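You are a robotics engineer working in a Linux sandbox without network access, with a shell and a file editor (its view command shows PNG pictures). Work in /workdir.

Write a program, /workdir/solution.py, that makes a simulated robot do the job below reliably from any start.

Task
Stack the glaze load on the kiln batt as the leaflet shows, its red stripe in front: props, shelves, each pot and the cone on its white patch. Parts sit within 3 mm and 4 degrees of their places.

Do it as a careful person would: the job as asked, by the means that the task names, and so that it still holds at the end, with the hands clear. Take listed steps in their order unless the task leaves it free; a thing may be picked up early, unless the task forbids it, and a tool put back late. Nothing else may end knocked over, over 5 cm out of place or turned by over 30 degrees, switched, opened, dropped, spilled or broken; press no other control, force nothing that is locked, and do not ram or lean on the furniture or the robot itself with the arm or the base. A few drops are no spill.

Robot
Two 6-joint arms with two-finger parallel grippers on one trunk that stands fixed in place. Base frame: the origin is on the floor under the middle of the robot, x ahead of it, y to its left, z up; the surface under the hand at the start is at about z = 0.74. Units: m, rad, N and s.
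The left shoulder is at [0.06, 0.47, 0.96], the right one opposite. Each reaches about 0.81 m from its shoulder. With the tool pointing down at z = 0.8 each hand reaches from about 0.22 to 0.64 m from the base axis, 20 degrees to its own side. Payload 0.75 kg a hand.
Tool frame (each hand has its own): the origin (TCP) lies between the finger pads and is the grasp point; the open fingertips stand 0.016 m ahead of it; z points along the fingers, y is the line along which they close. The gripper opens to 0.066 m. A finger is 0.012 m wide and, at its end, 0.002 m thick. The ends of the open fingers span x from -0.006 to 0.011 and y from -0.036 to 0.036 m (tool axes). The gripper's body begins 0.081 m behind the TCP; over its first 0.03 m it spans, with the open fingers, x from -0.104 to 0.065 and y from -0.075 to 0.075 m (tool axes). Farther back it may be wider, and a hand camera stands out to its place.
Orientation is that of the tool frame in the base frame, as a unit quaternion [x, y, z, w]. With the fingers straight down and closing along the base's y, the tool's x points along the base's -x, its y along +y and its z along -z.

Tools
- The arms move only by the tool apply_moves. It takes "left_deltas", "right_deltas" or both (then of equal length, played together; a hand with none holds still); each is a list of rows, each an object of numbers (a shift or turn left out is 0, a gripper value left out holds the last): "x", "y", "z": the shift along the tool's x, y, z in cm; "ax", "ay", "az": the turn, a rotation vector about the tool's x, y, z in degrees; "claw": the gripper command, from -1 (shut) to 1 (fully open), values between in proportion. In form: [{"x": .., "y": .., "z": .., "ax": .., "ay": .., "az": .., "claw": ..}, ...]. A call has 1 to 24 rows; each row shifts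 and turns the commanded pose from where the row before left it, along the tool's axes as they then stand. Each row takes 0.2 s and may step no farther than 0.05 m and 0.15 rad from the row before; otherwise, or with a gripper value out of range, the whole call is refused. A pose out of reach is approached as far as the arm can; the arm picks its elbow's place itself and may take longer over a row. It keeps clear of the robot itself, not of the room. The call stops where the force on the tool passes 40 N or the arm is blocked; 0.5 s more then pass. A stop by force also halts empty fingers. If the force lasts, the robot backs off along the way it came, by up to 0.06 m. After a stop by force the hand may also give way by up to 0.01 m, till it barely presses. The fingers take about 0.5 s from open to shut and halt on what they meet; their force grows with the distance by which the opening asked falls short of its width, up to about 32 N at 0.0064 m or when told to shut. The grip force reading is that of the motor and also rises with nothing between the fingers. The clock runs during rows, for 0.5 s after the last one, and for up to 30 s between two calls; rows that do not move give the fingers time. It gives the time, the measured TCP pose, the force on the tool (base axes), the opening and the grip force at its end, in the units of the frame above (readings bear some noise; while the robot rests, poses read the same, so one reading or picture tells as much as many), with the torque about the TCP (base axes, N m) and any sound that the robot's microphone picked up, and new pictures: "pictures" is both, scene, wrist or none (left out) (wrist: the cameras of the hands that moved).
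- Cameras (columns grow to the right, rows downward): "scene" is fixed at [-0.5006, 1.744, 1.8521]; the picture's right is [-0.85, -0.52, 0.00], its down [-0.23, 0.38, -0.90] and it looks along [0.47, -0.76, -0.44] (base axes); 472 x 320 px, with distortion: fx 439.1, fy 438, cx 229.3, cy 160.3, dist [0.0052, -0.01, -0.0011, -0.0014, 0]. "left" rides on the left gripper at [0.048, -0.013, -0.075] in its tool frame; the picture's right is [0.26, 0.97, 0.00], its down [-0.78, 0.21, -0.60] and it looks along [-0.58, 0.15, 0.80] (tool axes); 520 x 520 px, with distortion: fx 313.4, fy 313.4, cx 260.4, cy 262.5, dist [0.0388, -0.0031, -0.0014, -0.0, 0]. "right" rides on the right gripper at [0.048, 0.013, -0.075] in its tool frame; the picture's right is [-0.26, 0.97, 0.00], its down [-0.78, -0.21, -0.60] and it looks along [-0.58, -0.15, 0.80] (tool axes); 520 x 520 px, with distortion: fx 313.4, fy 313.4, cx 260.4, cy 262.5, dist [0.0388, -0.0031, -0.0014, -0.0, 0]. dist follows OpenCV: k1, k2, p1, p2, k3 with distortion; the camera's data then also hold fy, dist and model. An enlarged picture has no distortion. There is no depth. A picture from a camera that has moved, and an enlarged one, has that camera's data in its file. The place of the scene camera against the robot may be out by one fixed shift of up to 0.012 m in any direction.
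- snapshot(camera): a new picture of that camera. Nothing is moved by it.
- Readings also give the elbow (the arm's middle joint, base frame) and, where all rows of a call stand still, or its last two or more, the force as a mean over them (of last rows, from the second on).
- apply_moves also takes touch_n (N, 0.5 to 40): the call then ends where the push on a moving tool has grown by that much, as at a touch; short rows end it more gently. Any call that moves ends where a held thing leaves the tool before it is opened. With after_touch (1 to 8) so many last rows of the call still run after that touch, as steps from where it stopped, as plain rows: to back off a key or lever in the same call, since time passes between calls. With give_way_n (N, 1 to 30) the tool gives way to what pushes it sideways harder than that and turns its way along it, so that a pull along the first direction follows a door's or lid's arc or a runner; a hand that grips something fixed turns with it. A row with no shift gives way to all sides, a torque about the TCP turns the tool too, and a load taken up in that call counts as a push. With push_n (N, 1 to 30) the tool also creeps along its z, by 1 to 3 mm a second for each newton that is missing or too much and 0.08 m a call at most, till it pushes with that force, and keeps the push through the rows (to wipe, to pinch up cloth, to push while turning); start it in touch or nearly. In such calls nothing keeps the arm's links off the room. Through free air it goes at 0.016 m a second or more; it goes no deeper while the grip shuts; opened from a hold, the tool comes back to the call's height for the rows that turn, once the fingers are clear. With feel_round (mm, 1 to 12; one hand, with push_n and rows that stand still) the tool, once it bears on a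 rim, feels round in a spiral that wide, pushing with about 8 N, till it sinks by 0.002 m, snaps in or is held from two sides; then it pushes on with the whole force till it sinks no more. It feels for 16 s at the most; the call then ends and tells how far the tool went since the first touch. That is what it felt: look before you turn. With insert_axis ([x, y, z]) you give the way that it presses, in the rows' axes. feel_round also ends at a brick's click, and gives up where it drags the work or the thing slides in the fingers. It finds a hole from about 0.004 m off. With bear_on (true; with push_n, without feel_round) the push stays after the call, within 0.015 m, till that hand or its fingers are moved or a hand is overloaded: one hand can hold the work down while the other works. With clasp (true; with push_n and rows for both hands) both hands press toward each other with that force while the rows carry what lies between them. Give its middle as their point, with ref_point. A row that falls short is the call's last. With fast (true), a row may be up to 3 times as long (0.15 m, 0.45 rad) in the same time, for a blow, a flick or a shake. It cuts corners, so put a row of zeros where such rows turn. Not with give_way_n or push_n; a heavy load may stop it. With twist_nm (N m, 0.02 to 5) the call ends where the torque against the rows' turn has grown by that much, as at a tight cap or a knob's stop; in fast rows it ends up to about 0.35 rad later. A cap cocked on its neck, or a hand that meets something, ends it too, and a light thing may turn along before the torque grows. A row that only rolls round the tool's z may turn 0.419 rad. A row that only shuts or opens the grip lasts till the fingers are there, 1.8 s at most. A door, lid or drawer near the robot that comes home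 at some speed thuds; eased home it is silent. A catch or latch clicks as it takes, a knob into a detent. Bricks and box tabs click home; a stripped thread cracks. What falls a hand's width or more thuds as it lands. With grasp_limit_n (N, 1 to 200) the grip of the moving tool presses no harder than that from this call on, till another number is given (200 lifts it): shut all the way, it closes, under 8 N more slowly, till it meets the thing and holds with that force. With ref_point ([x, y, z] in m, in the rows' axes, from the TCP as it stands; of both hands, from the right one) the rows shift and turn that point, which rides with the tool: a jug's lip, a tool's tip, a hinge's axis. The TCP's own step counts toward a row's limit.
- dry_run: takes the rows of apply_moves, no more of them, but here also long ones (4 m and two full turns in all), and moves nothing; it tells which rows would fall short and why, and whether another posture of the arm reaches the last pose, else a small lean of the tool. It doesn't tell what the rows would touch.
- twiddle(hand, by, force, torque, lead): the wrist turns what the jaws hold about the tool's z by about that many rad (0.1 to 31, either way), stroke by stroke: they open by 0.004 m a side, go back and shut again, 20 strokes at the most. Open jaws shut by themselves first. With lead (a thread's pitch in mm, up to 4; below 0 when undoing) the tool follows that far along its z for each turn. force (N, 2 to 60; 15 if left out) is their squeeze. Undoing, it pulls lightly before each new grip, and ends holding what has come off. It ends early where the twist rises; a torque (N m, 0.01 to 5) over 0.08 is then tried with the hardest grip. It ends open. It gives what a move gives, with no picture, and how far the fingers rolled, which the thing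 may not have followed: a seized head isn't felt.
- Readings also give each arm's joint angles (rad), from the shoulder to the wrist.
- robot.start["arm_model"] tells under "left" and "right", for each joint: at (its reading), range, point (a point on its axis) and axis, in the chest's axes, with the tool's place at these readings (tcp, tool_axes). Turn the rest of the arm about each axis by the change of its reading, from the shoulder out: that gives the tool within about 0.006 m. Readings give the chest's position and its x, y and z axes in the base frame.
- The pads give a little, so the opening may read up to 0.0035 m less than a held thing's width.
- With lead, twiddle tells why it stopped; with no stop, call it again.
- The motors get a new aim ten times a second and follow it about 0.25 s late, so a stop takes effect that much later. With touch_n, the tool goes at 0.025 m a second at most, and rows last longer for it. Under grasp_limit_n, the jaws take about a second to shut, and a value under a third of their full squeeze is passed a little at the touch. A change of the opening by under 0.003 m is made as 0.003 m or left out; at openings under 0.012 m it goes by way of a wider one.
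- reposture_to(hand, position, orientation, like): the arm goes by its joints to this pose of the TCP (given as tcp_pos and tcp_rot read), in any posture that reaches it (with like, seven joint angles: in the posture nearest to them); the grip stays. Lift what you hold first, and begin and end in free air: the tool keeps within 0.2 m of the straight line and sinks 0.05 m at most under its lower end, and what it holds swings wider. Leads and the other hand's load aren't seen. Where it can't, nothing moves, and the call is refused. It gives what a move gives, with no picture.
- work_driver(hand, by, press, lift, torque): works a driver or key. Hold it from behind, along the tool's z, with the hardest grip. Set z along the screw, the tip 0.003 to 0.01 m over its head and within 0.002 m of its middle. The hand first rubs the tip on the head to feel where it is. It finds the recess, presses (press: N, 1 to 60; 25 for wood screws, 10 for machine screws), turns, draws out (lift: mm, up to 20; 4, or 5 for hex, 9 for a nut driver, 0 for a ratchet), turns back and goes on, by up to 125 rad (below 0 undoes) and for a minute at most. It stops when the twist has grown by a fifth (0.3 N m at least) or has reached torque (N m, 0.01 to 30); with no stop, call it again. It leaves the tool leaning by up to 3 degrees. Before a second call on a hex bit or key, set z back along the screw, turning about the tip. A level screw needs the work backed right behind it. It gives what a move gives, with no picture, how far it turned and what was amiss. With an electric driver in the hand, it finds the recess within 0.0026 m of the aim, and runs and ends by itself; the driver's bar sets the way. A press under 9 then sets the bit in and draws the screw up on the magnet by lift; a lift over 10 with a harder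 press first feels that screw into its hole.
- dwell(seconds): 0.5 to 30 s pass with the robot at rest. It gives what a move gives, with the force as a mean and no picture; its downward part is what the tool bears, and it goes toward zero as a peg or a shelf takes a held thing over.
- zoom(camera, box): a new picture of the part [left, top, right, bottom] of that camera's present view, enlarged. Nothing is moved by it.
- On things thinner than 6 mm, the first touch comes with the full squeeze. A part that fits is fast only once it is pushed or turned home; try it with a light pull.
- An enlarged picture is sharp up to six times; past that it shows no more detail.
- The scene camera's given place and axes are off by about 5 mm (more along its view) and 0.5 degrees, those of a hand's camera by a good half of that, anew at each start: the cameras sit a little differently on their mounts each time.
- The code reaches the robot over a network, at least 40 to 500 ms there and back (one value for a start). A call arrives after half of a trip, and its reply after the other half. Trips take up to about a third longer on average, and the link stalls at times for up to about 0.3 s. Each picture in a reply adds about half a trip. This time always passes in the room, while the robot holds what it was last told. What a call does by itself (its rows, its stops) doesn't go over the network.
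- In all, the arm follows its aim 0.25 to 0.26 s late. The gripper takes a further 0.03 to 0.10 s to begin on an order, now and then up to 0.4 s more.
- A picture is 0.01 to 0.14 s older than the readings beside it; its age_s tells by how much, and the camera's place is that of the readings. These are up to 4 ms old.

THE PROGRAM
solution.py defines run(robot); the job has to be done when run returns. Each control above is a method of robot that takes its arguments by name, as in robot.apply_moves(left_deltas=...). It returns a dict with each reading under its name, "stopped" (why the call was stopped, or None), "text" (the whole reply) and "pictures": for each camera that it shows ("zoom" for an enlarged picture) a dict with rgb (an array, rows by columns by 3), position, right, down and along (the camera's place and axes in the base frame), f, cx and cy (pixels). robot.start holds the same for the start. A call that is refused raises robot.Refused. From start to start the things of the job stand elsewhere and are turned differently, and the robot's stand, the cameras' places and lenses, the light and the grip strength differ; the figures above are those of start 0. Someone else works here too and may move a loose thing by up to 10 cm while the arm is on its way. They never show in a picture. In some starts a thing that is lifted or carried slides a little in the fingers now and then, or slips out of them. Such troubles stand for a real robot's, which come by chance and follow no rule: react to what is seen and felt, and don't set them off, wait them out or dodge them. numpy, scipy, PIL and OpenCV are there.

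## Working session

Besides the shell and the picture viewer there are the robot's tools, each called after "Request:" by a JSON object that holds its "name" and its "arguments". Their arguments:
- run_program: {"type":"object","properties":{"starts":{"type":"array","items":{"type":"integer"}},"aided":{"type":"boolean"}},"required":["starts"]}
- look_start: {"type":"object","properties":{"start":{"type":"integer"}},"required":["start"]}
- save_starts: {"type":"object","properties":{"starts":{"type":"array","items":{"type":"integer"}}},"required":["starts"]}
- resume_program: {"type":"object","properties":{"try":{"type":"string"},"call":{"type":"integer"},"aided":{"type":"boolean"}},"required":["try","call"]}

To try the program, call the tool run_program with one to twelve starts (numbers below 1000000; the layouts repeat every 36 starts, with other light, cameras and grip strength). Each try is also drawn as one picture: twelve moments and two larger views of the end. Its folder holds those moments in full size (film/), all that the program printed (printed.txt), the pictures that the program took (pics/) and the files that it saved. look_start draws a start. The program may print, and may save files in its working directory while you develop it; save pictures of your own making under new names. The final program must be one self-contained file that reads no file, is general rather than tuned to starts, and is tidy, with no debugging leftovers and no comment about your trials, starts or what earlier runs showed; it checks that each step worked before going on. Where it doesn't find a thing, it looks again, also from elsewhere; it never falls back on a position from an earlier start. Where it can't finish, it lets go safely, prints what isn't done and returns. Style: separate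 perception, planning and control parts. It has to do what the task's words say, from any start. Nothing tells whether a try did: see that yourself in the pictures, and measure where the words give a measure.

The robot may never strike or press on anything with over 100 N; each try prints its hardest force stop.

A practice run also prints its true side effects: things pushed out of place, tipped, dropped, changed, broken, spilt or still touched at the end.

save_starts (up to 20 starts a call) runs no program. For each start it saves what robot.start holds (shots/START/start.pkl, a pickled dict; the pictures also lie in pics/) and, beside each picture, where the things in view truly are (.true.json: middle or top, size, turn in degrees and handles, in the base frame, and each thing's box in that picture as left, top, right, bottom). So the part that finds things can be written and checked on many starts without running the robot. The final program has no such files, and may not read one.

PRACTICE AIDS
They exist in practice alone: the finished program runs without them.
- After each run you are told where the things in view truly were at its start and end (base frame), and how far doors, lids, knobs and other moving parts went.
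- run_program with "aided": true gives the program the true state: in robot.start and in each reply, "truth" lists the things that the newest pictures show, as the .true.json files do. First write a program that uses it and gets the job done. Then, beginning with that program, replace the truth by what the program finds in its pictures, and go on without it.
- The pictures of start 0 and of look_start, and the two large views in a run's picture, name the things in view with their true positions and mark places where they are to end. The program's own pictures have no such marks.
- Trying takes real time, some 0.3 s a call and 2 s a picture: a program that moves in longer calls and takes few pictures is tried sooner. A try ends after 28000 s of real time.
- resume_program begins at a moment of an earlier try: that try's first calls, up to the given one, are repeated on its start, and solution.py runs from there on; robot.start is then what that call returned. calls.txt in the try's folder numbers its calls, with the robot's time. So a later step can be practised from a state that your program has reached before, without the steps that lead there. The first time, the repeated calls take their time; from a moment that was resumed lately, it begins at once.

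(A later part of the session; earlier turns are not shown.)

```bash
cd /workdir; cat src/00_head.py src/11_dims.py src/30_belief.py
```

```text
"""Stack the glaze load on the kiln batt as its leaflet shows.

The file has five parts: geometry, the things of the job, perception, planning and control.
Lengths are in metres, angles in radians, and poses are 4 x 4 matrices.
"""
import itertools
from dataclasses import dataclass, field
from functools import cached_property, lru_cache

import cv2
import numpy as np
from scipy import ndimage
from scipy.spatial import ConvexHull, cKDTree
from scipy.spatial.transform import Rotation

MM = 0.001
DEG = np.pi / 180
UP = np.array([0.0, 0.0, 1.0])
HANDS = ("left", "right")


# ======================================================================================
# Geometry
# ======================================================================================

def pose(position=(0, 0, 0), rotation=None):
    matrix = np.eye(4)
    matrix[:3, 3] = position
    if rotation is not None:
        matrix[:3, :3] = rotation
    return matrix


def turn(axis, angle):
    """Rotation about the axis "x", "y" or "z"."""
    c, s = np.cos(angle), np.sin(angle)
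    rows = {"x": [[1, 0, 0], [0, c, -s], [0, s, c]],
            "y": [[c, 0, s], [0, 1, 0], [-s, 0, c]],
            "z": [[c, -s, 0], [s, c, 0], [0, 0, 1]]}
    return np.array(rows[axis], float)


def flat_pose(x, y, z, yaw=0.0):
    return pose((x, y, z), turn("z", yaw))


def inverse(matrix):
    rotation = matrix[:3, :3].T
    return pose(-rotation @ matrix[:3, 3], rotation)


def carry(matrix, points):
    return np.asarray(points) @ matrix[:3, :3].T + matrix[:3, 3]


def shifted(matrix, shift):
    return pose(matrix[:3, 3] + shift, matrix[:3, :3])


def from_twist(twist):
    """Pose from a shift and a rotation vector."""
    return pose(twist[:3], cv2.Rodrigues(np.array(twist[3:], float))[0])


def to_twist(matrix):
    return np.r_[matrix[:3, 3], Rotation.from_matrix(matrix[:3, :3]).as_rotvec()]


def adjoint(matrix):
    """Takes a small twist from the pose's own frame to its parent's frame."""
    rotation, out = matrix[:3, :3], np.zeros((6, 6))
    out[:3, :3] = out[3:, 3:] = rotation
    out[:3, 3:] = np.cross(matrix[:3, 3], rotation.T).T
    return out


def blend(first, second, share):
    return first @ from_twist(share * to_twist(inverse(first) @ second))


def dot(first, second):
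    return np.einsum("...i,...i->...", first, second)


def unit(vectors):
    return vectors / np.sqrt(dot(vectors, vectors) + 1e-24)[..., None]


def wrap(angle, period=2 * np.pi):
    return (angle + period / 2) % period - period / 2


def yaw_of(matrix):
    return np.arctan2(matrix[1, 0], matrix[0, 0])


def tilt_of(matrix):
    return np.arccos(np.clip(matrix[2, 2], -1, 1))


def tool_rotation(heading, lean=0.0):
    """Fingers down, then leant so that they point toward the heading; they close level."""
    return turn("z", heading) @ turn("y", np.pi - lean)


class Kinematics:
    """One arm: a base turn, a shoulder, an elbow and a spherical wrist."""

    LOW = np.array([-1.3, -1.2, 0.36, -1.9, 0.22, -2.85])
    HIGH = np.array([1.3, 1.20, 2.70, 1.9, 2.12, 2.85])

    def __init__(self, model, chest):
        joints = [0, 1, 3, 4, 5, 6]
        points, axes = np.array(model["point"])[joints], np.array(model["axis"])[joints]
        mirror = np.sign(axes[0, 2])
        self.signs = np.array([mirror, 1, 1, mirror, 1, mirror])
        self.joints = joints
        self.shoulder = points[1] + chest
        upper = points[2] - points[1]
        self.upper = np.linalg.norm(upper)
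        self.crank = np.arccos(upper[2] / self.upper) - model["at"][1]
        self.fore = np.linalg.norm(points[4] - points[2])
        self.hand = np.linalg.norm(np.array(model["tcp"]) - points[4])

    def frames(self, angles):
        """The tool's pose, with a point on each joint's axis and the axes themselves."""
        base = turn("z", angles[0])
        elbow = self.shoulder + base @ turn("y", angles[1] + self.crank)[:, 2] * self.upper
        fore = base @ turn("y", angles[1] + angles[2])
        wrist = elbow + fore[:, 2] * self.fore
        rolled = fore @ turn("z", angles[3])
        tool = rolled @ turn("y", angles[4]) @ turn("z", angles[5])
        points = np.array([self.shoulder, self.shoulder, elbow, wrist, wrist, wrist])
        axes = np.array([UP, base[:, 1], base[:, 1], fore[:, 2], rolled[:, 1], tool[:, 2]])
        return pose(wrist + tool[:, 2] * self.hand, tool), points, axes

    def forward(self, angles):
        return self.frames(angles)[0]

    def jacobian(self, angles, point=None):
        """Shift of a point on the tool and turn of the tool (base axes) for each joint."""
        tool, points, axes = self.frames(angles)
        point = tool[:3, 3] if point is None else point
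        return np.vstack([np.cross(axes, point - points).T, axes.T])

    def solve(self, tool):
        """Joint angles with the elbow up, or None where the wrist can't get there."""
        wrist = tool[:3, 3] - tool[:3, 2] * self.hand - self.shoulder
        span = np.linalg.norm(wrist)
        cosine = (span ** 2 - self.upper ** 2 - self.fore ** 2) / (2 * self.upper * self.fore)
        if abs(cosine) > 1:
            return None
        bend = np.arccos(cosine)
        rise = np.arctan2(self.fore * np.sin(bend), self.upper + self.fore * cosine)
        base = np.arctan2(wrist[1], wrist[0])
        shoulder = np.arccos(wrist[2] / span) - rise - self.crank
        elbow = bend + self.crank
        rest = (turn("z", base) @ turn("y", shoulder + elbow)).T @ tool[:3, :3]
        return np.array([base, shoulder, elbow, np.arctan2(rest[1, 2], rest[0, 2]),
                         np.arccos(np.clip(rest[2, 2], -1, 1)),
                         np.arctan2(rest[2, 1], -rest[2, 0])])

    def margin(self, angles):
        """How far the joints stay from their limits; below zero the posture is no good."""
        return -1.0 if angles is None else min((angles - self.LOW).min(), (self.HIGH - angles).min())

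    def read(self, reply, hand):
        """Motor angles from a reply, sharpened by the finer reading of the tool's place."""
        angles = np.array(reply[f"{hand}_joint angles"])[self.joints] * self.signs
        jacobian = self.jacobian(angles)[:3] / (0.1 * MM)
        miss = (reply[f"{hand}_tcp_pos"] - self.forward(angles)[:3, 3]) / (0.1 * MM)
        return angles + np.linalg.solve(jacobian.T @ jacobian + np.eye(6) / 0.0006 ** 2,
                                        jacobian.T @ miss)


TABLE_Z = 0.74
BATT_TOP, SHELF_TOP, PROP_TOP, PEG_HEIGHT, LID_SEAT = 14.0, 10.0, 56.0, 7.5, 28.0
ROW, PEG_SIDE, PATCH_SIDE, PATCH_RADIUS = 34.0, 74.0, 31.0, 21.0
PEG = [(6, 0, UNSEEN), (6, 5.2, UNSEEN), (4.5, PEG_HEIGHT, PLAIN)]
PEG_SPOTS = list(itertools.product((ROW, -ROW), (PEG_SIDE, -PEG_SIDE)))

BOARD = Shape([Convex(box_corners((-155, 155), (-380, 380), (0, 12)), PLAIN, PLAIN)])
BATT = Shape([Convex(box_corners((-67.5, 67.5), (-92.5, 92.5), (0, BATT_TOP)), FAINT, FAINT)]
             + [Lathe(PEG, PLAIN, (x, y, BATT_TOP)) for x, y in PEG_SPOTS],
             [drawn_ring((x, 0, BATT_TOP), PATCH_RADIUS, WHITE) for x in (ROW, -ROW)]
             + [drawn_polygon([(-66, -45, BATT_TOP), (-66, 45, BATT_TOP),
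                               (-60, 45, BATT_TOP), (-60, -45, BATT_TOP)], UP, RED)])
SHELF = Shape([Convex(box_corners((-28, 28), (-93, 93), (0, SHELF_TOP)), PLAIN, PLAIN)],
              [drawn_ring((0, y, SHELF_TOP), PATCH_RADIUS, WHITE) for y in (PATCH_SIDE, -PATCH_SIDE)]
              + [drawn_ring((0, y, SHELF_TOP), 6.7, DARK) for y in (PEG_SIDE, -PEG_SIDE)])
PROP = Shape([Lathe([(14, 0, UNSEEN), (14, 6, UNSEEN), (11.5, 11, UNSEEN), (11.5, 45, UNSEEN),
                     (14, 50, UNSEEN), (14, PROP_TOP, PLAIN)], PLAIN),
              Lathe(PEG, PLAIN, (0, 0, PROP_TOP))])
CUP = Shape([Lathe([(18.4, 0, UNSEEN), (21.4, 5.5, GLAZE), (24.9, 12.5, UNSEEN), (26, 43.5, UNSEEN),
                    (24.5, 44, UNSEEN)], GLAZE, bare=5.4)], [drawn_ring((0, 0, 43.7), 22.9, DARK)])
VASE = Shape([Lathe([(15.5, 0, UNSEEN), (18, 5, GLAZE), (21.3, 12, UNSEEN), (21.4, 33.6, UNSEEN),
                     (10.9, 53, UNSEEN), (9.6, 62, UNSEEN), (12.1, 68.4, UNSEEN), (10.5, 70, UNSEEN)],
                    GLAZE, bare=4.9)])
INK_POT = Shape([Lathe([(20.2, 0, UNSEEN), (23, 5.2, GLAZE), (22.8, 26, UNSEEN), (19.8, 34, UNSEEN)],
                       GLAZE, bare=5.1)], [drawn_ring((0, 0, 34), 17, DARK)])
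LID = Shape([Lathe([(14, 0, UNSEEN), (16, 3, UNSEEN), (16, 6.3, UNSEEN), (21.5, 6.3, UNSEEN), (21.5, 9.5, PLAIN),
                    (7, 12.4, UNSEEN), (6.9, 20.2, UNSEEN), (8, 21.5, UNSEEN), (6, 25.5, UNSEEN)],
                   GLAZE, bare=6.2)])
CONE = Shape([Lathe([(14, 0, UNSEEN), (14, 8.3, UNSEEN)], GLAZE),
              Convex([radius * turn("z", -np.pi / 2) @ spoke + (0, -lean, z) for spoke in spokes(3)
                      for radius, lean, z in ((9.7, 0, 8.3), (2, 5.3, 58))], GLAZE, PLAIN)])


FLATS = {BOARD: 12 * MM, BATT: BATT_TOP * MM, SHELF: SHELF_TOP * MM}
# The tilts, other than upright, in which a loose thing comes to rest.
RESTING_TILTS = {PROP: (90,), CUP: (88, 180), VASE: (90,), INK_POT: (90, 180), LID: (135,), CONE: (99,)}


def blade(side, opening, back):
    """One finger in the tool frame, from its tip to `back` mm behind the TCP."""
    corners = []
    for z in (16, -back):
        run = (16 - z) / 38
        inner, outer = opening / 2 + 3.4 * run, opening / 2 + 1.7 + 15.1 * run
        corners += box_corners((-1.5 - 13 * run, 8.4 + 8.1 * run), (side * inner, side * outer), (z,))
    return Convex(corners, DARK)


@lru_cache(maxsize=None)
def fingers(opening):
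    """Both fingers with their brackets, for an opening in mm."""
    brackets = [Convex(box_corners((-28, 30), (side * opening / 2, side * (opening / 2 + 38)), (-81, -49)))
                for side in (1, -1)]
    return Shape([blade(1, opening, 60), blade(-1, opening, 60)] + brackets)


FINGERTIPS = Shape([blade(1, 66, 22), blade(-1, 66, 22)])
HAND_BODY = Shape([Convex(box_corners((-106, 67), (-76, 76), (-150, -81))),
                   Convex(box_corners((-45, 45), (-45, 45), (-245, -150))),
                   Convex(box_corners((35, 72), (-38, 38), (-100, -66)))])


@dataclass(eq=False)
class Thing:
    """One part of the load.

    Its pose is in the base frame, or in the tool frame while a hand holds it. Its mishaps are the tool
    poses from which taking it has failed, and `unseen` counts the last views that should have shown it.
    """
    name: str
    shape: Shape
    glaze: str = None
    pose: np.ndarray = None
    holder: str = None
    mishaps: list = field(default_factory=list)
    unseen: int = 0


class ArmModel:
    """Turns motor angles into the true poses of a tool and its camera.

    The errors are: an offset for each joint, the sag of three joints under the arm's weight, the
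    load on the tool, a shift of the whole arm, the camera's mount, and a small rest that changes
    from posture to posture.
    """

    BENDS, LOAD, SHIFT, MOUNT, REST = slice(0, 10), 9, slice(10, 13), slice(13, 19), slice(19, 25)
    SPREAD = np.r_[np.array([0.9, 0.45, 0.55, 2.7, 2.0, 2.7, 0.35, 0.4, 0.35]) * DEG, 1e-3, [1.0 * MM] * 3,
                   [2.5 * MM] * 3, [0.35 * DEG] * 3, [0.3 * MM] * 3, [0.08 * DEG] * 3]

    def __init__(self, start, hand):
        self.kinematics = Kinematics(start["arm_model"][hand], np.array(start["chest position"]))
        picture = start["pictures"][hand]
        axes = Rotation.from_matrix(np.array([picture[key] for key in ("right", "down", "along")]).T)
        tool = self.kinematics.forward(self.kinematics.read(start, hand))
        self.given_mount = inverse(tool) @ pose(picture["position"], axes.as_matrix())
        self.errors = np.zeros(len(self.SPREAD))

    def bend_slopes(self, angles):
        """How each joint's true angle depends on the first group of errors."""
        tool, points, axes = self.kinematics.frames(angles)
        masses = np.array([(points[1] + points[2]) / 2, (points[2] + points[3]) / 2,
                           carry(tool, (-0.01, 0, -0.11)), tool[:3, 3]])
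        levers = np.cross(masses[:, None] - points, -UP)
        levers = (levers * axes).sum(2)
        slopes = np.eye(6, 10)
        slopes[1, 6] = levers[:3, 1] @ (0.8, 0.75, 1) / 0.7
        slopes[2, 7] = levers[1:3, 2] @ (0.75, 1) / 0.4
        slopes[[3, 4], 8] = levers[2, [3, 4]] / 0.09
        slopes[:, self.LOAD] = levers[3] * (0, 0.1, 0.1, 0.3, 0.3, 0) * DEG
        return slopes

    def true_angles(self, angles):
        return angles + self.bend_slopes(angles) @ self.errors[self.BENDS]

    def tool(self, angles):
        tool = self.kinematics.forward(self.true_angles(angles))
        return shifted(tool, self.errors[self.SHIFT]) @ from_twist(self.errors[self.REST])

    @property
    def mount(self):
        return self.given_mount @ from_twist(self.errors[self.MOUNT])

    def camera(self, angles):
        return self.tool(angles) @ self.mount

    def motor_angles(self, tool):
        """The motor angles that bring the tool to a pose, or None."""
        bare = shifted(tool @ inverse(from_twist(self.errors[self.REST])), -self.errors[self.SHIFT])
        wanted = angles = self.kinematics.solve(bare)
        if wanted is not None:
            for _ in range(2):
                angles = wanted - self.bend_slopes(angles) @ self.errors[self.BENDS]
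        return angles

    def camera_slopes(self, angles):
        """How the camera's pose, as a twist in its own frame, depends on all errors."""
        back = self.tool(angles)[:3, :3].T
        joints = self.kinematics.jacobian(self.true_angles(angles)) @ self.bend_slopes(angles)
        slopes = np.zeros((6, len(self.errors)))
        slopes[:, self.BENDS] = np.vstack([back @ joints[:3], back @ joints[3:]])
        slopes[:3, self.SHIFT] = back
        slopes[:, self.REST] = np.eye(6)
        slopes = adjoint(inverse(self.mount)) @ slopes
        slopes[:, self.MOUNT] = np.eye(6)
        return slopes


def spread_of(placed, shift, tilt, spin, pivot=(0, 0, 0)):
    """Covariance of a pose's own twist, from spreads along its parent's axes about a point of its own."""
    into = adjoint(pose(pivot, placed[:3, :3].T))
    return into @ np.diag(np.r_[np.broadcast_to(shift, 3), tilt, tilt, spin] ** 2) @ into.T


class Belief:
    """An extended Kalman filter over the errors of both arms and the poses of all things."""

    def __init__(self, start, things):
        self.things = things
        self.arms = {hand: ArmModel(start, hand) for hand in HANDS}
        self.tips = {hand: Thing("fingertips", FINGERTIPS, holder=hand) for hand in HANDS}
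        owners = [*HANDS, *self.tips.values(), *things]
        ends = np.cumsum([len(ArmModel.SPREAD)] * 2 + [6] * (len(owners) - 2))
        self.slots = {owner: np.arange(begin, end) for owner, begin, end in zip(owners, [0, *ends], ends)}
        self.covariance = np.eye(ends[-1])
        self.last_view = dict.fromkeys(HANDS)
        for hand in HANDS:
            self.unlink(self.slots[hand], np.diag(ArmModel.SPREAD ** 2))
            self.put(self.tips[hand], pose(), np.diag([0.2 * MM] * 3 + [0.3 * DEG] * 3) ** 2, hand)

    def unlink(self, slots, spread):
        self.covariance[slots] = self.covariance[:, slots] = 0
        self.covariance[np.ix_(slots, slots)] = spread

    def put(self, thing, placed, spread, holder=None):
        """Start afresh with a thing's pose."""
        thing.pose, thing.holder, thing.unseen = placed, holder, 0
        self.unlink(self.slots[thing], spread)

    def loosen(self, thing, spread):
        self.covariance[np.ix_(self.slots[thing], self.slots[thing])] += spread

    def jostle(self, thing, shift):
        """Allow for a thing having been pushed about so far over what it stands on."""
        self.loosen(thing, spread_of(thing.pose, (shift, shift, 0), 0, shift / 0.1))

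    def change_load(self, hand, spread):
        self.arms[hand].errors[ArmModel.LOAD] = 0
        self.unlink(self.slots[hand][[ArmModel.LOAD]], spread ** 2)

    def camera(self, view):
        return self.arms[view.hand].camera(view.angles)

    def turn_to(self, view):
        """The posture's own small error carries over to the next view only if that is near."""
        last = self.last_view[view.hand]
        if last is not view and last is not None:
            kept = 0.9 * np.exp(-np.abs(view.angles - last.angles).max() / 0.2)
            slots = self.slots[view.hand][ArmModel.REST]
            self.arms[view.hand].errors[ArmModel.REST] *= kept
            self.covariance[slots] *= kept
            self.covariance[:, slots] *= kept
            self.covariance[slots, slots] += (1 - kept ** 2) * ArmModel.SPREAD[ArmModel.REST] ** 2
        self.last_view[view.hand] = view

    def seen_from(self, view, thing):
        """The thing's expected pose in the camera's frame."""
        return inverse(self.arms[view.hand].mount if thing.holder else self.camera(view)) @ thing.pose

    def slopes(self, view, thing):
        """How that pose depends on the filter's state."""
        camera = self.arms[view.hand].camera_slopes(view.angles)
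        if thing.holder:
            camera[:, :ArmModel.MOUNT.start] = camera[:, ArmModel.REST] = 0
        slopes = np.zeros((6, len(self.covariance)))
        slopes[:, self.slots[view.hand]] = -adjoint(inverse(self.seen_from(view, thing))) @ camera
        slopes[:, self.slots[thing]] = np.eye(6)
        return slopes

    def spread_in(self, view, thing):
        slopes = self.slopes(view, thing)
        return slopes @ self.covariance @ slopes.T

    def accept(self, view, thing, fit):
        """Take a fit into the filter."""
        slopes = self.slopes(view, thing)
        link = self.covariance @ slopes.T
        spread = slopes @ link
        change = link @ np.linalg.solve(spread, to_twist(inverse(self.seen_from(view, thing)) @ fit.pose))
        self.covariance -= link @ np.linalg.solve(np.eye(6) + fit.information @ spread, fit.information) @ link.T
        self.covariance = (self.covariance + self.covariance.T) / 2
        for owner, slots in self.slots.items():
            if owner in HANDS:
                self.arms[owner].errors += change[slots]
            elif owner.pose is not None:
                owner.pose = owner.pose @ from_twist(change[slots])

    def fitter(self, view, thing, placed):
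        """An edge fitter for a thing at about this pose in the camera's frame; it knows what is in the way."""
        blockers = [] if thing.shape is FINGERTIPS else [
            (fingers(round(view.opening / MM)), self.arms[view.hand].mount, 0.8 * MM)]
        ray = unit(carry(placed, thing.shape.middle))
        into_camera = {None: inverse(self.camera(view)), view.hand: inverse(self.arms[view.hand].mount)}
        for other in self.things:
            if other is thing or other.pose is None or other.holder not in into_camera:
                continue
            seen = into_camera[other.holder] @ other.pose
            aside = np.linalg.norm(np.cross(carry(seen, other.shape.middle), ray))
            if aside < thing.shape.radius + other.shape.radius + 0.05 and other.shape is not BOARD:
                blockers.append((other.shape, inverse(seen), -1.0 * MM if other.shape in FLATS else 1.0 * MM))
        return EdgeFitter(view, thing.shape, thing.glaze, blockers)

    def camera_spread(self, view, placed):
        """Covariance that the camera's own uncertainty gives a pose seen by it."""
        slots = self.slots[view.hand]
        slopes = adjoint(inverse(placed)) @ self.arms[view.hand].camera_slopes(view.angles)
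        return slopes @ self.covariance[np.ix_(slots, slots)] @ slopes.T

    def standing(self):
        return [thing for thing in self.things if thing.pose is not None and not thing.holder]

    def floor(self, points, ceiling=np.inf, without=None):
        """Height of the top flat surface at each point, of those that are under the ceiling."""
        heights = np.full(len(points), TABLE_Z)
        for flat in self.standing():
            if flat.shape in FLATS and flat is not without:
                top = flat.pose[2, 3] + FLATS[flat.shape]
                local = carry(inverse(flat.pose), np.column_stack([points[:, :2], np.full(len(points), top)]))
                over = (np.abs(local[:, :2]) < flat.shape.parts[0].corners.max(0)[:2]).all(1)
                heights[over & (heights < top) & (top < ceiling)] = top
        return heights

    def rested(self, thing, placed, ceiling=np.inf):
        """The pose raised or lowered till the thing touches what is under it."""
        skin = carry(placed, thing.shape.skin)
        return shifted(placed, UP * (self.floor(skin, ceiling, thing) - skin[:, 2]).max())
```

```bash
cd /workdir; cat src/40_eyes.py src/48_leaflet.py
```

```text
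# After so many views that should have shown a thing and didn't, it has to be looked for.
UNSEEN_LIMIT = 3


@dataclass
class Guess:
    """A pose that a thing may have, how sure that is, and how well pictures bear it out."""
    pose: np.ndarray
    spread: np.ndarray
    score: float = 0.0


def upright_guess(placed, shift=8 * MM, spin=20 * DEG):
    return Guess(placed, spread_of(placed, (shift, shift, 0.3 * MM), 0.15 * DEG, spin))


def loose_guess(shape, placed):
    spread = spread_of(placed, (8 * MM, 8 * MM, 3 * MM), 10 * DEG, 15 * DEG, shape.middle)
    return Guess(placed, spread)


def is_upright(placed):
    return tilt_of(placed) < 4 * DEG


def square_grid(radius, step):
    line = np.arange(-round(radius / step), round(radius / step) + 1) * step
    return np.array(box_corners(line, line, [0.0]))


class Eyes:
    """Finds the things in views and keeps the belief up to date."""

    AREA = np.stack(np.meshgrid(np.arange(0.19, 0.80, 3 * MM), np.arange(-0.69, 0.69, 3 * MM), indexing="ij"), -1)
    GOOD = 0.42

    def __init__(self, belief):
        self.belief = belief
        self.wood = {}

    # ---- following what is known

    def calibrate_fingers(self, view):
        tips = self.belief.tips[view.hand]
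        return self.track(view, tips, reaches=(30, 20, 10, 5, 3, 2), good=0.3)

    def shows(self, view, thing, placed):
        """Is the thing, at this pose in the camera's frame, in the picture and near enough to measure?"""
        middle = carry(placed, thing.shape.middle)
        border = -0.5 * thing.shape.radius / max(middle[2], 0.02) * view.focal[0]
        return 0.02 < middle[2] < 0.55 and view.within(view.project(middle), border)

    def measure(self, view, thing, reaches=(8, 5, 3, 2, 2)):
        self.belief.turn_to(view)
        expected = self.belief.seen_from(view, thing)
        return self.belief.fitter(view, thing, expected).fit(
            expected, self.belief.spread_in(view, thing), reaches=reaches)

    def surprises(self, view, thing, fit):
        miss = to_twist(inverse(self.belief.seen_from(view, thing)) @ fit.pose)
        return miss @ np.linalg.solve(self.belief.spread_in(view, thing), miss) > 40

    def track(self, view, thing, reaches=(8, 5, 3, 2, 2), good=GOOD):
        """Measure a thing near its expected pose. A surprising result counts only if it is very clear."""
        fit = self.measure(view, thing, reaches)
        plain = fit.expected > 50
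        if plain and fit.share > 0.6 and not thing.holder and self.surprises(view, thing, fit):
            self.belief.jostle(thing, 3 * MM)
            fit = self.measure(view, thing, reaches)
        if fit.expected < 20 or fit.share < good or self.surprises(view, thing, fit):
            thing.unseen += plain and not 0.3 < fit.share < good
            return None
        self.belief.accept(view, thing, fit)
        thing.unseen = 0
        return fit

    def track_all(self, view, without=()):
        """Follow every known thing that the view shows, the best landmarks first."""
        for thing in self.belief.standing():
            if thing not in without and thing.shape is not BOARD and is_upright(thing.pose) \
                    and self.shows(view, thing, self.belief.seen_from(view, thing)):
                self.track(view, thing, good=0.5)

    def examine(self, thing, views):
        """Measure a thing that should stand level at about its believed pose; False if it isn't there."""
        level = flat_pose(*thing.pose[:3, 3], yaw_of(thing.pose))
        spread = spread_of(level, 3 * MM, 3 * DEG, 6 * DEG, thing.shape.middle)
        guess = self.weigh(thing, Guess(thing.pose, spread), views + views[:1])
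        if guess.score < 0.5:
            return False
        if abs(guess.pose[2, 3] - level[2, 3]) < 2 * MM and tilt_of(guess.pose) < 3 * DEG:
            middle = carry(guess.pose, thing.shape.middle)
            guess = upright_guess(flat_pose(*middle[:2], level[2, 3], yaw_of(guess.pose)), 3 * MM, 6 * DEG)
        self.adopt(thing, guess, views)
        return True

    # ---- where something might be

    def learn_wood(self, views):
        for hand in HANDS:
            near = [view.smooth[:300:6, ::6][view.lit[:300:6, ::6]] for view in views if view.hand == hand]
            if near:
                self.wood[hand] = np.median(tints(np.vstack(near)), axis=0)
        for view in views:
            view.wood = self.wood[view.hand]

    def in_range(self, points):
        """Is a place on the part of the table that the load can be on?"""
        gaps = [np.linalg.norm(points[..., :2] - arm.kinematics.shoulder[:2], axis=-1)
                for arm in self.belief.arms.values()]
        return (np.minimum(*gaps) < 0.78) & (points[..., 0] < 0.78)

    def spots(self, view, colour, height, radius, hidden=()):
        """Places at about this height where the view shows a blob of a colour, with their strengths."""
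        into_camera = inverse(self.belief.camera(view))
        usable = view.lit.astype(np.uint8)
        for thing in hidden:
            seen = carry(into_camera @ thing.pose, thing.shape.skin)
            if seen[:, 2].min() > 0.02:
                cv2.fillConvexPoly(usable, cv2.convexHull(view.project(seen).astype(np.int32)), 0)
        ground = np.dstack([self.AREA, np.full(self.AREA.shape[:2], height)])
        seen = carry(into_camera, ground)
        pixels = view.project(seen).astype(np.float32)
        layers = np.dstack([view.likeness(colour), usable]).astype(np.float32)
        value, valid = cv2.split(cv2.remap(layers, pixels, None, cv2.INTER_NEAREST))
        valid *= (seen[..., 2] > 0.03) & (seen[..., 2] < 0.6)

        def mean(width):
            sigma = width / (3 * MM)
            return cv2.GaussianBlur(value * valid, (0, 0), sigma) / (cv2.GaussianBlur(valid, (0, 0), sigma) + 0.1)

        strength = (mean(0.6 * radius) - mean(1.3 * radius)) * valid
        peaks = (strength == cv2.dilate(strength, np.ones((9, 9)))) & (strength > 0.05)
        peaks[peaks] = self.in_range(ground[peaks])
        return sorted(zip(strength[peaks], ground[peaks]), key=lambda spot: -spot[0])[:14]

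    def seeds(self, thing, views):
        """The likeliest places of a round thing, each with the view that shows it best."""
        hidden = [other for other in self.belief.standing() if other is not thing and other.shape is not BOARD
                  and not (thing.glaze and other.shape in FLATS)]
        height = TABLE_Z + 0.01 + thing.shape.height / 2
        found = []
        for view in views:
            eye = self.belief.camera(view)[:3, 3]
            found += [(strength / max(np.linalg.norm(point - eye), 0.25) ** 2, point, view)
                      for strength, point in self.spots(view, thing.glaze, height, thing.shape.radius, hidden)]
        seeds = []
        for _, point, view in sorted(found, key=lambda spot: -spot[0]):
            if all(np.linalg.norm(point - other) > 0.025 for other, _ in seeds):
                seeds.append((point, view))

        def promise(seed):
            guesses = self.postures(thing, *seed, tilts=RESTING_TILTS[thing.shape][:1], headings=6, spins=1)
            return max(self.slide(thing, guess, seed[1], 0.016).score for guess in guesses)

        return sorted(seeds[:5 if thing.glaze else 40], key=promise, reverse=True)

    def patch_pairs(self, view, gap, height):
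        """Middles and directions of pairs of white patches that lie this far apart, at about this height."""
        points = [point for strength, point in self.spots(view, "white", height, 0.019) if strength > 0.14]
        return [((first + second) / 2, np.arctan2(*(second - first)[1::-1]))
                for first, second in itertools.combinations(points, 2)
                if abs(np.linalg.norm(second - first) / gap - 1) < 0.2]

    def postures(self, thing, point, view, tilts=None, headings=16, spins=None, ceiling=np.inf):
        """The ways in which a round thing may stand, lean or lie with its middle on the ray through a point."""
        shape, eye = thing.shape, self.belief.camera(view)[:3, 3]
        spins = spins or (4 if shape is CONE else 1)

        def on_ray(rotation, height, share=0.5):
            middle = eye + (point - eye) * (height - eye[2]) / (point[2] - eye[2])
            return pose(middle - rotation @ (UP * shape.height * share), rotation)

        def angles(count):
            return np.arange(count) * 2 * np.pi / count

        brightest = 0.7 if shape is PROP else 0.5
        around = point + np.vstack([np.zeros(3), spokes(8) * (shape.radius + 0.012)])
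        guesses = [upright_guess(on_ray(turn("z", spin), level + shape.height * brightest, brightest))
                   for level in set(self.belief.floor(around, ceiling)) for spin in angles(4 * spins - 3)]
        for tilt in tilts or (27, *RESTING_TILTS[shape]):
            for heading in angles({27: headings // 2, 180: 1}.get(tilt, headings)):
                rotation = turn("z", heading) @ turn("y", tilt * DEG)
                height = carry(self.belief.rested(thing, on_ray(rotation, point[2]), ceiling), shape.middle)[2]
                guesses += [loose_guess(shape, on_ray(rotation @ turn("z", spin), height)) for spin in angles(spins)]
        return guesses

    # ---- which guess is right

    def slide(self, thing, guess, view, radius):
        """Slide a guess over the ground to where the view's edges agree with it best."""
        into_camera = inverse(self.belief.camera(view))
        placed = into_camera @ guess.pose
        shifts = square_grid(radius, max(placed[2, 3] * 2.5 / view.focal[0], radius / 16))
        scores = self.belief.fitter(view, thing, placed).scan(placed, shifts @ into_camera[:3, :3].T)
        return Guess(shifted(guess.pose, shifts[scores.argmax()]), guess.spread, scores.max())

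    def weigh(self, thing, guess, views, reaches=(8, 5, 3, 2, 2)):
        """Fit a guess in some views, one after the other, without touching the belief."""
        placed, spread, matched, expected = guess.pose, guess.spread, 0.0, 12.0
        for view in views:
            camera = self.belief.camera(view)
            seen = inverse(camera) @ placed
            unsure = self.belief.camera_spread(view, seen)
            fit = self.belief.fitter(view, thing, seen).fit(seen, spread + unsure, reaches=reaches)
            matched, expected = matched + fit.matched, expected + fit.expected
            gain = spread @ np.linalg.solve(np.eye(6) + fit.information @ (spread + unsure), fit.information)
            step = spread @ np.linalg.solve(spread + unsure, to_twist(inverse(seen) @ fit.pose))
            placed, spread = placed @ from_twist(step), spread - gain @ spread + 0.02 * guess.spread
        return Guess(placed, guess.spread, matched / expected)

    def clearest(self, thing, placed, views, count):
        """The views that show most of a thing at this pose, and largest."""
        def clearness(view):
            seen = inverse(self.belief.camera(view)) @ placed
            if not self.shows(view, thing, seen):
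                return 0
            return len(self.belief.fitter(view, thing, seen).expected_edges(seen)[0]) / np.linalg.norm(seen[:3, 3])

        ranked = sorted(((clearness(view), view) for view in views), key=lambda pair: -pair[0])
        return [view for value, view in ranked[:count] if value > 0.3 * ranked[0][0] and value > 0]

    def plausible(self, thing, guess):
        """Does the thing rest on something, and stay out of the others?"""
        middle = carry(guess.pose, thing.shape.middle)
        if not self.in_range(middle):
            return False
        for other in self.belief.standing():
            if other is not thing and other.shape not in FLATS and thing.shape not in FLATS:
                if other.shape.distance(carry(inverse(other.pose), middle)) < 0.3 * thing.shape.radius:
                    return False
        if not is_upright(guess.pose):
            return abs(self.belief.rested(thing, guess.pose, middle[2])[2, 3] - guess.pose[2, 3]) < 9 * MM
        levels = self.belief.floor(middle + square_grid(5 * MM, 5 * MM), guess.pose[2, 3] + 0.02, thing)
        return np.abs(levels - guess.pose[2, 3]).min() < 3 * MM

    def best_of(self, thing, guesses, views, radius):
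        """The guess that the views bear out best; standing upright wins a close call."""
        slid = sorted((self.slide(thing, guess, views[0], radius) for guess in guesses), key=lambda g: -g.score)
        finalists = [g for g in slid if is_upright(g.pose)][:3] + [g for g in slid if not is_upright(g.pose)][:4]
        best = Guess(None, None)
        for guess in finalists:
            upright = is_upright(guess.pose)
            guess = self.weigh(thing, guess, views)
            if not upright:
                guess = self.weigh(thing, loose_guess(thing.shape, guess.pose), views, (4, 3, 2))
                guess.score -= 0.04 if tilt_of(guess.pose) > 8 * DEG else 0.15
            if guess.score > best.score and self.plausible(thing, guess):
                best = guess
        return best

    def adopt(self, thing, guess, views):
        self.belief.put(thing, guess.pose, guess.spread)
        for view in views:
            self.track(view, thing, good=0.35)

    # ---- finding things

    def recognise(self, thing, point, view, views):
        guesses = self.postures(thing, point, view)
        chosen = self.clearest(thing, guesses[0].pose, views, 3)
        return self.best_of(thing, guesses, chosen, 0.02) if chosen else Guess(None, None)

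    def find_round(self, things, views, hint=None):
        """Look for things of one kind. Returns the places that are worth a closer look if some aren't found."""
        missing, doubtful = list(things), []
        seeds = self.seeds(missing[0], views)[:2 + 3 * len(things)]
        for point, view in seeds if hint is None else [(hint, views[0]), *seeds]:
            guess = self.recognise(missing[0], point, view, views)
            if guess.score > 0.52:
                thing = missing.pop(0)
                self.adopt(thing, guess, self.clearest(thing, guess.pose, views, 4))
                if not missing:
                    return []
            else:
                doubtful.append((guess.score, point))
        return [point for _, point in sorted(doubtful, key=lambda pair: -pair[0])]

    def find_flat(self, thing, views, foot=TABLE_Z + 0.008, tilt=2 * DEG):
        """Look for the batt or a shelf by its two white patches; gives the best guess and its view."""
        gap, yaws = (2 * ROW, (0, np.pi)) if thing.shape is BATT else (2 * PATCH_SIDE, (np.pi / 2,))
        taken = [carry(other.pose, UP * FLATS[other.shape]) for other in self.belief.standing()
                 if other is not thing and other.shape in (BATT, SHELF)]
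        best, best_view = Guess(None, None, 0.5), None
        for view in views:
            for (middle, direction), yaw in itertools.product(
                    self.patch_pairs(view, gap * MM, foot + FLATS[thing.shape]), yaws):
                placed = flat_pose(*middle[:2], foot, direction + yaw)
                guess = Guess(placed, spread_of(placed, (0.01, 0.01, 0.006 + 0.03 * tilt), tilt, 8 * DEG))
                guess = self.weigh(thing, guess, [view], (14, 10, 7, 5, 3, 2, 2))
                if guess.score > best.score and all(np.linalg.norm(guess.pose[:3, 3] - top) > 0.04 for top in taken):
                    best, best_view = guess, view
        return best, best_view

    def find_shelf(self, shelf, views):
        """Look for a shelf lying flat, and then for one that rests on other things."""
        for foot, tilt in ((0.010, 2), (0.020, 9), (0.045, 9), (0.070, 9)):
            guess, view = self.find_flat(shelf, views, TABLE_Z + foot, tilt * DEG)
            if guess.score > 0.6 or view and tilt < 5:
                break
        else:
            return
        chosen = [view] + self.clearest(shelf, guess.pose, views, 3)
        guess = self.weigh(shelf, loose_guess(SHELF, guess.pose), chosen, (5, 3, 2))
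        level = self.belief.floor(guess.pose[None, :3, 3], guess.pose[2, 3] + 0.008)[0]
        if tilt_of(guess.pose) < 3 * DEG and abs(guess.pose[2, 3] - level) < 5 * MM:
            placed = flat_pose(*guess.pose[:2, 3], level, yaw_of(guess.pose))
            guess = Guess(placed, spread_of(placed, (8 * MM, 8 * MM, 0.7 * MM), 0.7 * DEG, 5 * DEG))
        self.adopt(shelf, guess, chosen)

    def sight_batt(self, batt, view):
        """Measure the batt even where it is far from its expected pose; this is what calibrates the arms."""
        if batt.pose is not None and self.track(view, batt, good=0.7):
            return True
        guess, _ = self.find_flat(batt, [view])
        if guess.score < 0.6:
            return False
        if batt.pose is None:
            placed = flat_pose(*guess.pose[:2, 3], TABLE_Z + FLATS[BOARD], yaw_of(guess.pose))
            self.belief.put(batt, placed, upright_guess(placed, 0.03).spread)
        self.belief.turn_to(view)
        expected = self.belief.seen_from(view, batt)
        fit = self.belief.fitter(view, batt, expected).fit(
            expected, self.belief.spread_in(view, batt), inverse(self.belief.camera(view)) @ guess.pose)
        if fit.share > 0.6:
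            self.belief.accept(view, batt, fit)
        return fit.share > 0.6

    def find_board(self, board, views):
        """Sweep the ware board's outline over the table, first front to back, then sideways."""
        placed = flat_pose(0.575, 0.05, TABLE_Z)
        for axis, span, yaws in ((0, 0.14, np.arange(-8, 8.1, 1.0)), (1, 0.3, [0.0]), (0, 0.01, np.arange(-1, 1.1, 0.5))):
            shifts = np.outer(np.arange(-span, span, 2 * MM), np.eye(3)[axis])
            trials = [placed @ flat_pose(0, 0, 0, yaw * DEG) for yaw in yaws]
            scores = np.zeros((len(trials), len(shifts)))
            for view in views:
                into_camera = inverse(self.belief.camera(view))
                for row, trial in enumerate(trials):
                    fitter = EdgeFitter(view, BOARD, None, [])
                    scores[row] += fitter.scan(into_camera @ trial, shifts @ into_camera[:3, :3].T, False)
            row, column = np.unravel_index(scores.argmax(), scores.shape)
            placed = shifted(trials[row], shifts[column])
        self.adopt(board, upright_guess(placed, 3 * MM, 1 * DEG), [])
        return scores.max()


# ======================================================================================
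# Planning
# ======================================================================================

@dataclass(eq=False)
class Place:
    """A place in the stack: the things that may fill it, its spot on the batt in mm, the places below it,
    and the share of the allowed miss that is good enough for it."""
    stock: list
    spot: tuple
    below: list = ()
    bar: float = 0.5
    thing: Thing = None
    tries: int = 0

    @property
    def shape(self):
        return self.stock[0].shape

    def covers(self, other):
        return any(place is other or place.covers(other) for place in self.below)


class Leaflet:
    """The load and its places, in the order of the leaflet's steps. The batt's x points away from its stripe."""

    WORST = 0.85

    def __init__(self):
        self.board, self.batt = Thing("ware board", BOARD), Thing("batt", BATT)
        props = [Thing("prop", PROP) for _ in range(4)]
        shelves = [Thing("half shelf", SHELF) for _ in range(2)]
        deck = BATT_TOP + PROP_TOP + SHELF_TOP
        ground = [Place(props, (x, y, BATT_TOP), bar=0.6) for x, y in PEG_SPOTS] + [
            Place([Thing("green cup", CUP, "green")], (-ROW, 0, BATT_TOP)),
            Place([Thing("pink cup", CUP, "pink")], (ROW, 0, BATT_TOP))]
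        back, front = (Place(shelves, (x, 0, BATT_TOP + PROP_TOP), ground, 0.7) for x in (ROW, -ROW))
        ink_pot = Place([Thing("ink pot", INK_POT, "purple")], (-ROW, PATCH_SIDE, deck), [front], 0.42)
        upper = [Place([Thing("blue vase", VASE, "blue")], (ROW, PATCH_SIDE, deck), [back]),
                 Place([Thing("yellow vase", VASE, "yellow")], (ROW, -PATCH_SIDE, deck), [back]),
                 ink_pot,
                 Place([Thing("cone", CONE, "orange")], (-ROW, -PATCH_SIDE, deck), [front]),
                 Place([Thing("lid", LID, "purple")], (-ROW, PATCH_SIDE, deck + LID_SEAT), [ink_pot], 0.75)]
        self.places = [*ground, back, front, *upper]
        self.kinds = [shelves, *(place.stock for place in ground[4:] + upper), props]
        self.things = [self.board, self.batt, *itertools.chain(*self.kinds)]

    def bearers(self, place):
        """The things that a place rests on, other than the batt."""
        return [lower.thing for lower in place.below if lower.spot[0] == place.spot[0] and lower.shape is not CUP]

    def marks(self, place):
        """The pose of a place as the batt marks it, and as the things that bear it do."""
        drawn = self.batt.pose @ pose(np.array(place.spot) * MM)
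        bearers = [thing.pose for thing in self.bearers(place) if thing]
        if not bearers:
            return drawn, drawn
        if place.shape is SHELF:
            tops = [carry(prop, UP * PROP_TOP * MM) for prop in bearers]
            if len(tops) < 2:
                return drawn, drawn
            across = np.arctan2(*(tops[0] - tops[1])[1::-1]) - np.pi / 2
            return drawn, flat_pose(*np.mean(tops, axis=0)[:2], drawn[2, 3], across)
        side = np.sign(bearers[0][:3, 1] @ drawn[:3, 1])
        spot = (0, 0, LID_SEAT) if place.shape is LID else (0, side * place.spot[1], SHELF_TOP)
        return drawn, pose(carry(bearers[0], np.array(spot) * MM), drawn[:3, :3])

    def goal(self, place):
        """The pose to aim at. Pegs and mouths have to be met; a pot goes midway between its two marks."""
        return blend(*self.marks(place), 1.0 if place.shape in (SHELF, LID) else 0.5)

    def misfit(self, place, thing):
        """How far a thing is from either mark of a place, as a share of the 3 mm and 4 degrees that are allowed."""
        shares = []
        for mark in self.marks(place):
            miss = inverse(mark) @ thing.pose
            spin = {CONE: wrap(yaw_of(miss)), SHELF: wrap(yaw_of(miss), np.pi)}.get(thing.shape, 0.0)
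            shares += [np.linalg.norm(miss[:3, 3]) / (3 * MM), np.hypot(tilt_of(miss), spin) / (4 * DEG)]
        return max(shares)

    def sits(self, place, thing):
        """Is a thing well within what is allowed? The bar is eased a little with each try."""
        return self.misfit(place, thing) < min(place.bar + 0.05 * max(place.tries - 1, 0), self.WORST)

    def place_of(self, thing):
        return next((place for place in self.places if place.thing is thing), None)

    def shaded(self, thing):
        """Is a thing under the shelves, where it may not show?"""
        place = self.place_of(thing)
        return bool(place) and any(upper.thing and upper.shape is SHELF and upper.covers(place) for upper in self.places)

    def loose(self):
        """The things of the load that aren't in the stack."""
        return [thing for thing in self.things[2:] if not self.place_of(thing)]

    def candidate(self, place):
        """The loose thing that is handiest for a place."""
        spot = self.goal(place)[:3, 3]
        return min((thing for thing in self.loose() if thing in place.stock),
                   key=lambda thing: 9.0 if thing.pose is None else np.linalg.norm(thing.pose[:3, 3] - spot))

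    def intruder(self, place, thing):
        """A loose thing, other than the one that is to go there, which is in the way of a place; or None."""
        goal = self.goal(place)
        for other in self.loose():
            if other is not thing and other.pose is not None:
                if Planner.gap(carry(other.pose, other.shape.skin), place.shape, goal) < 8 * MM:
                    return other
        return None
```

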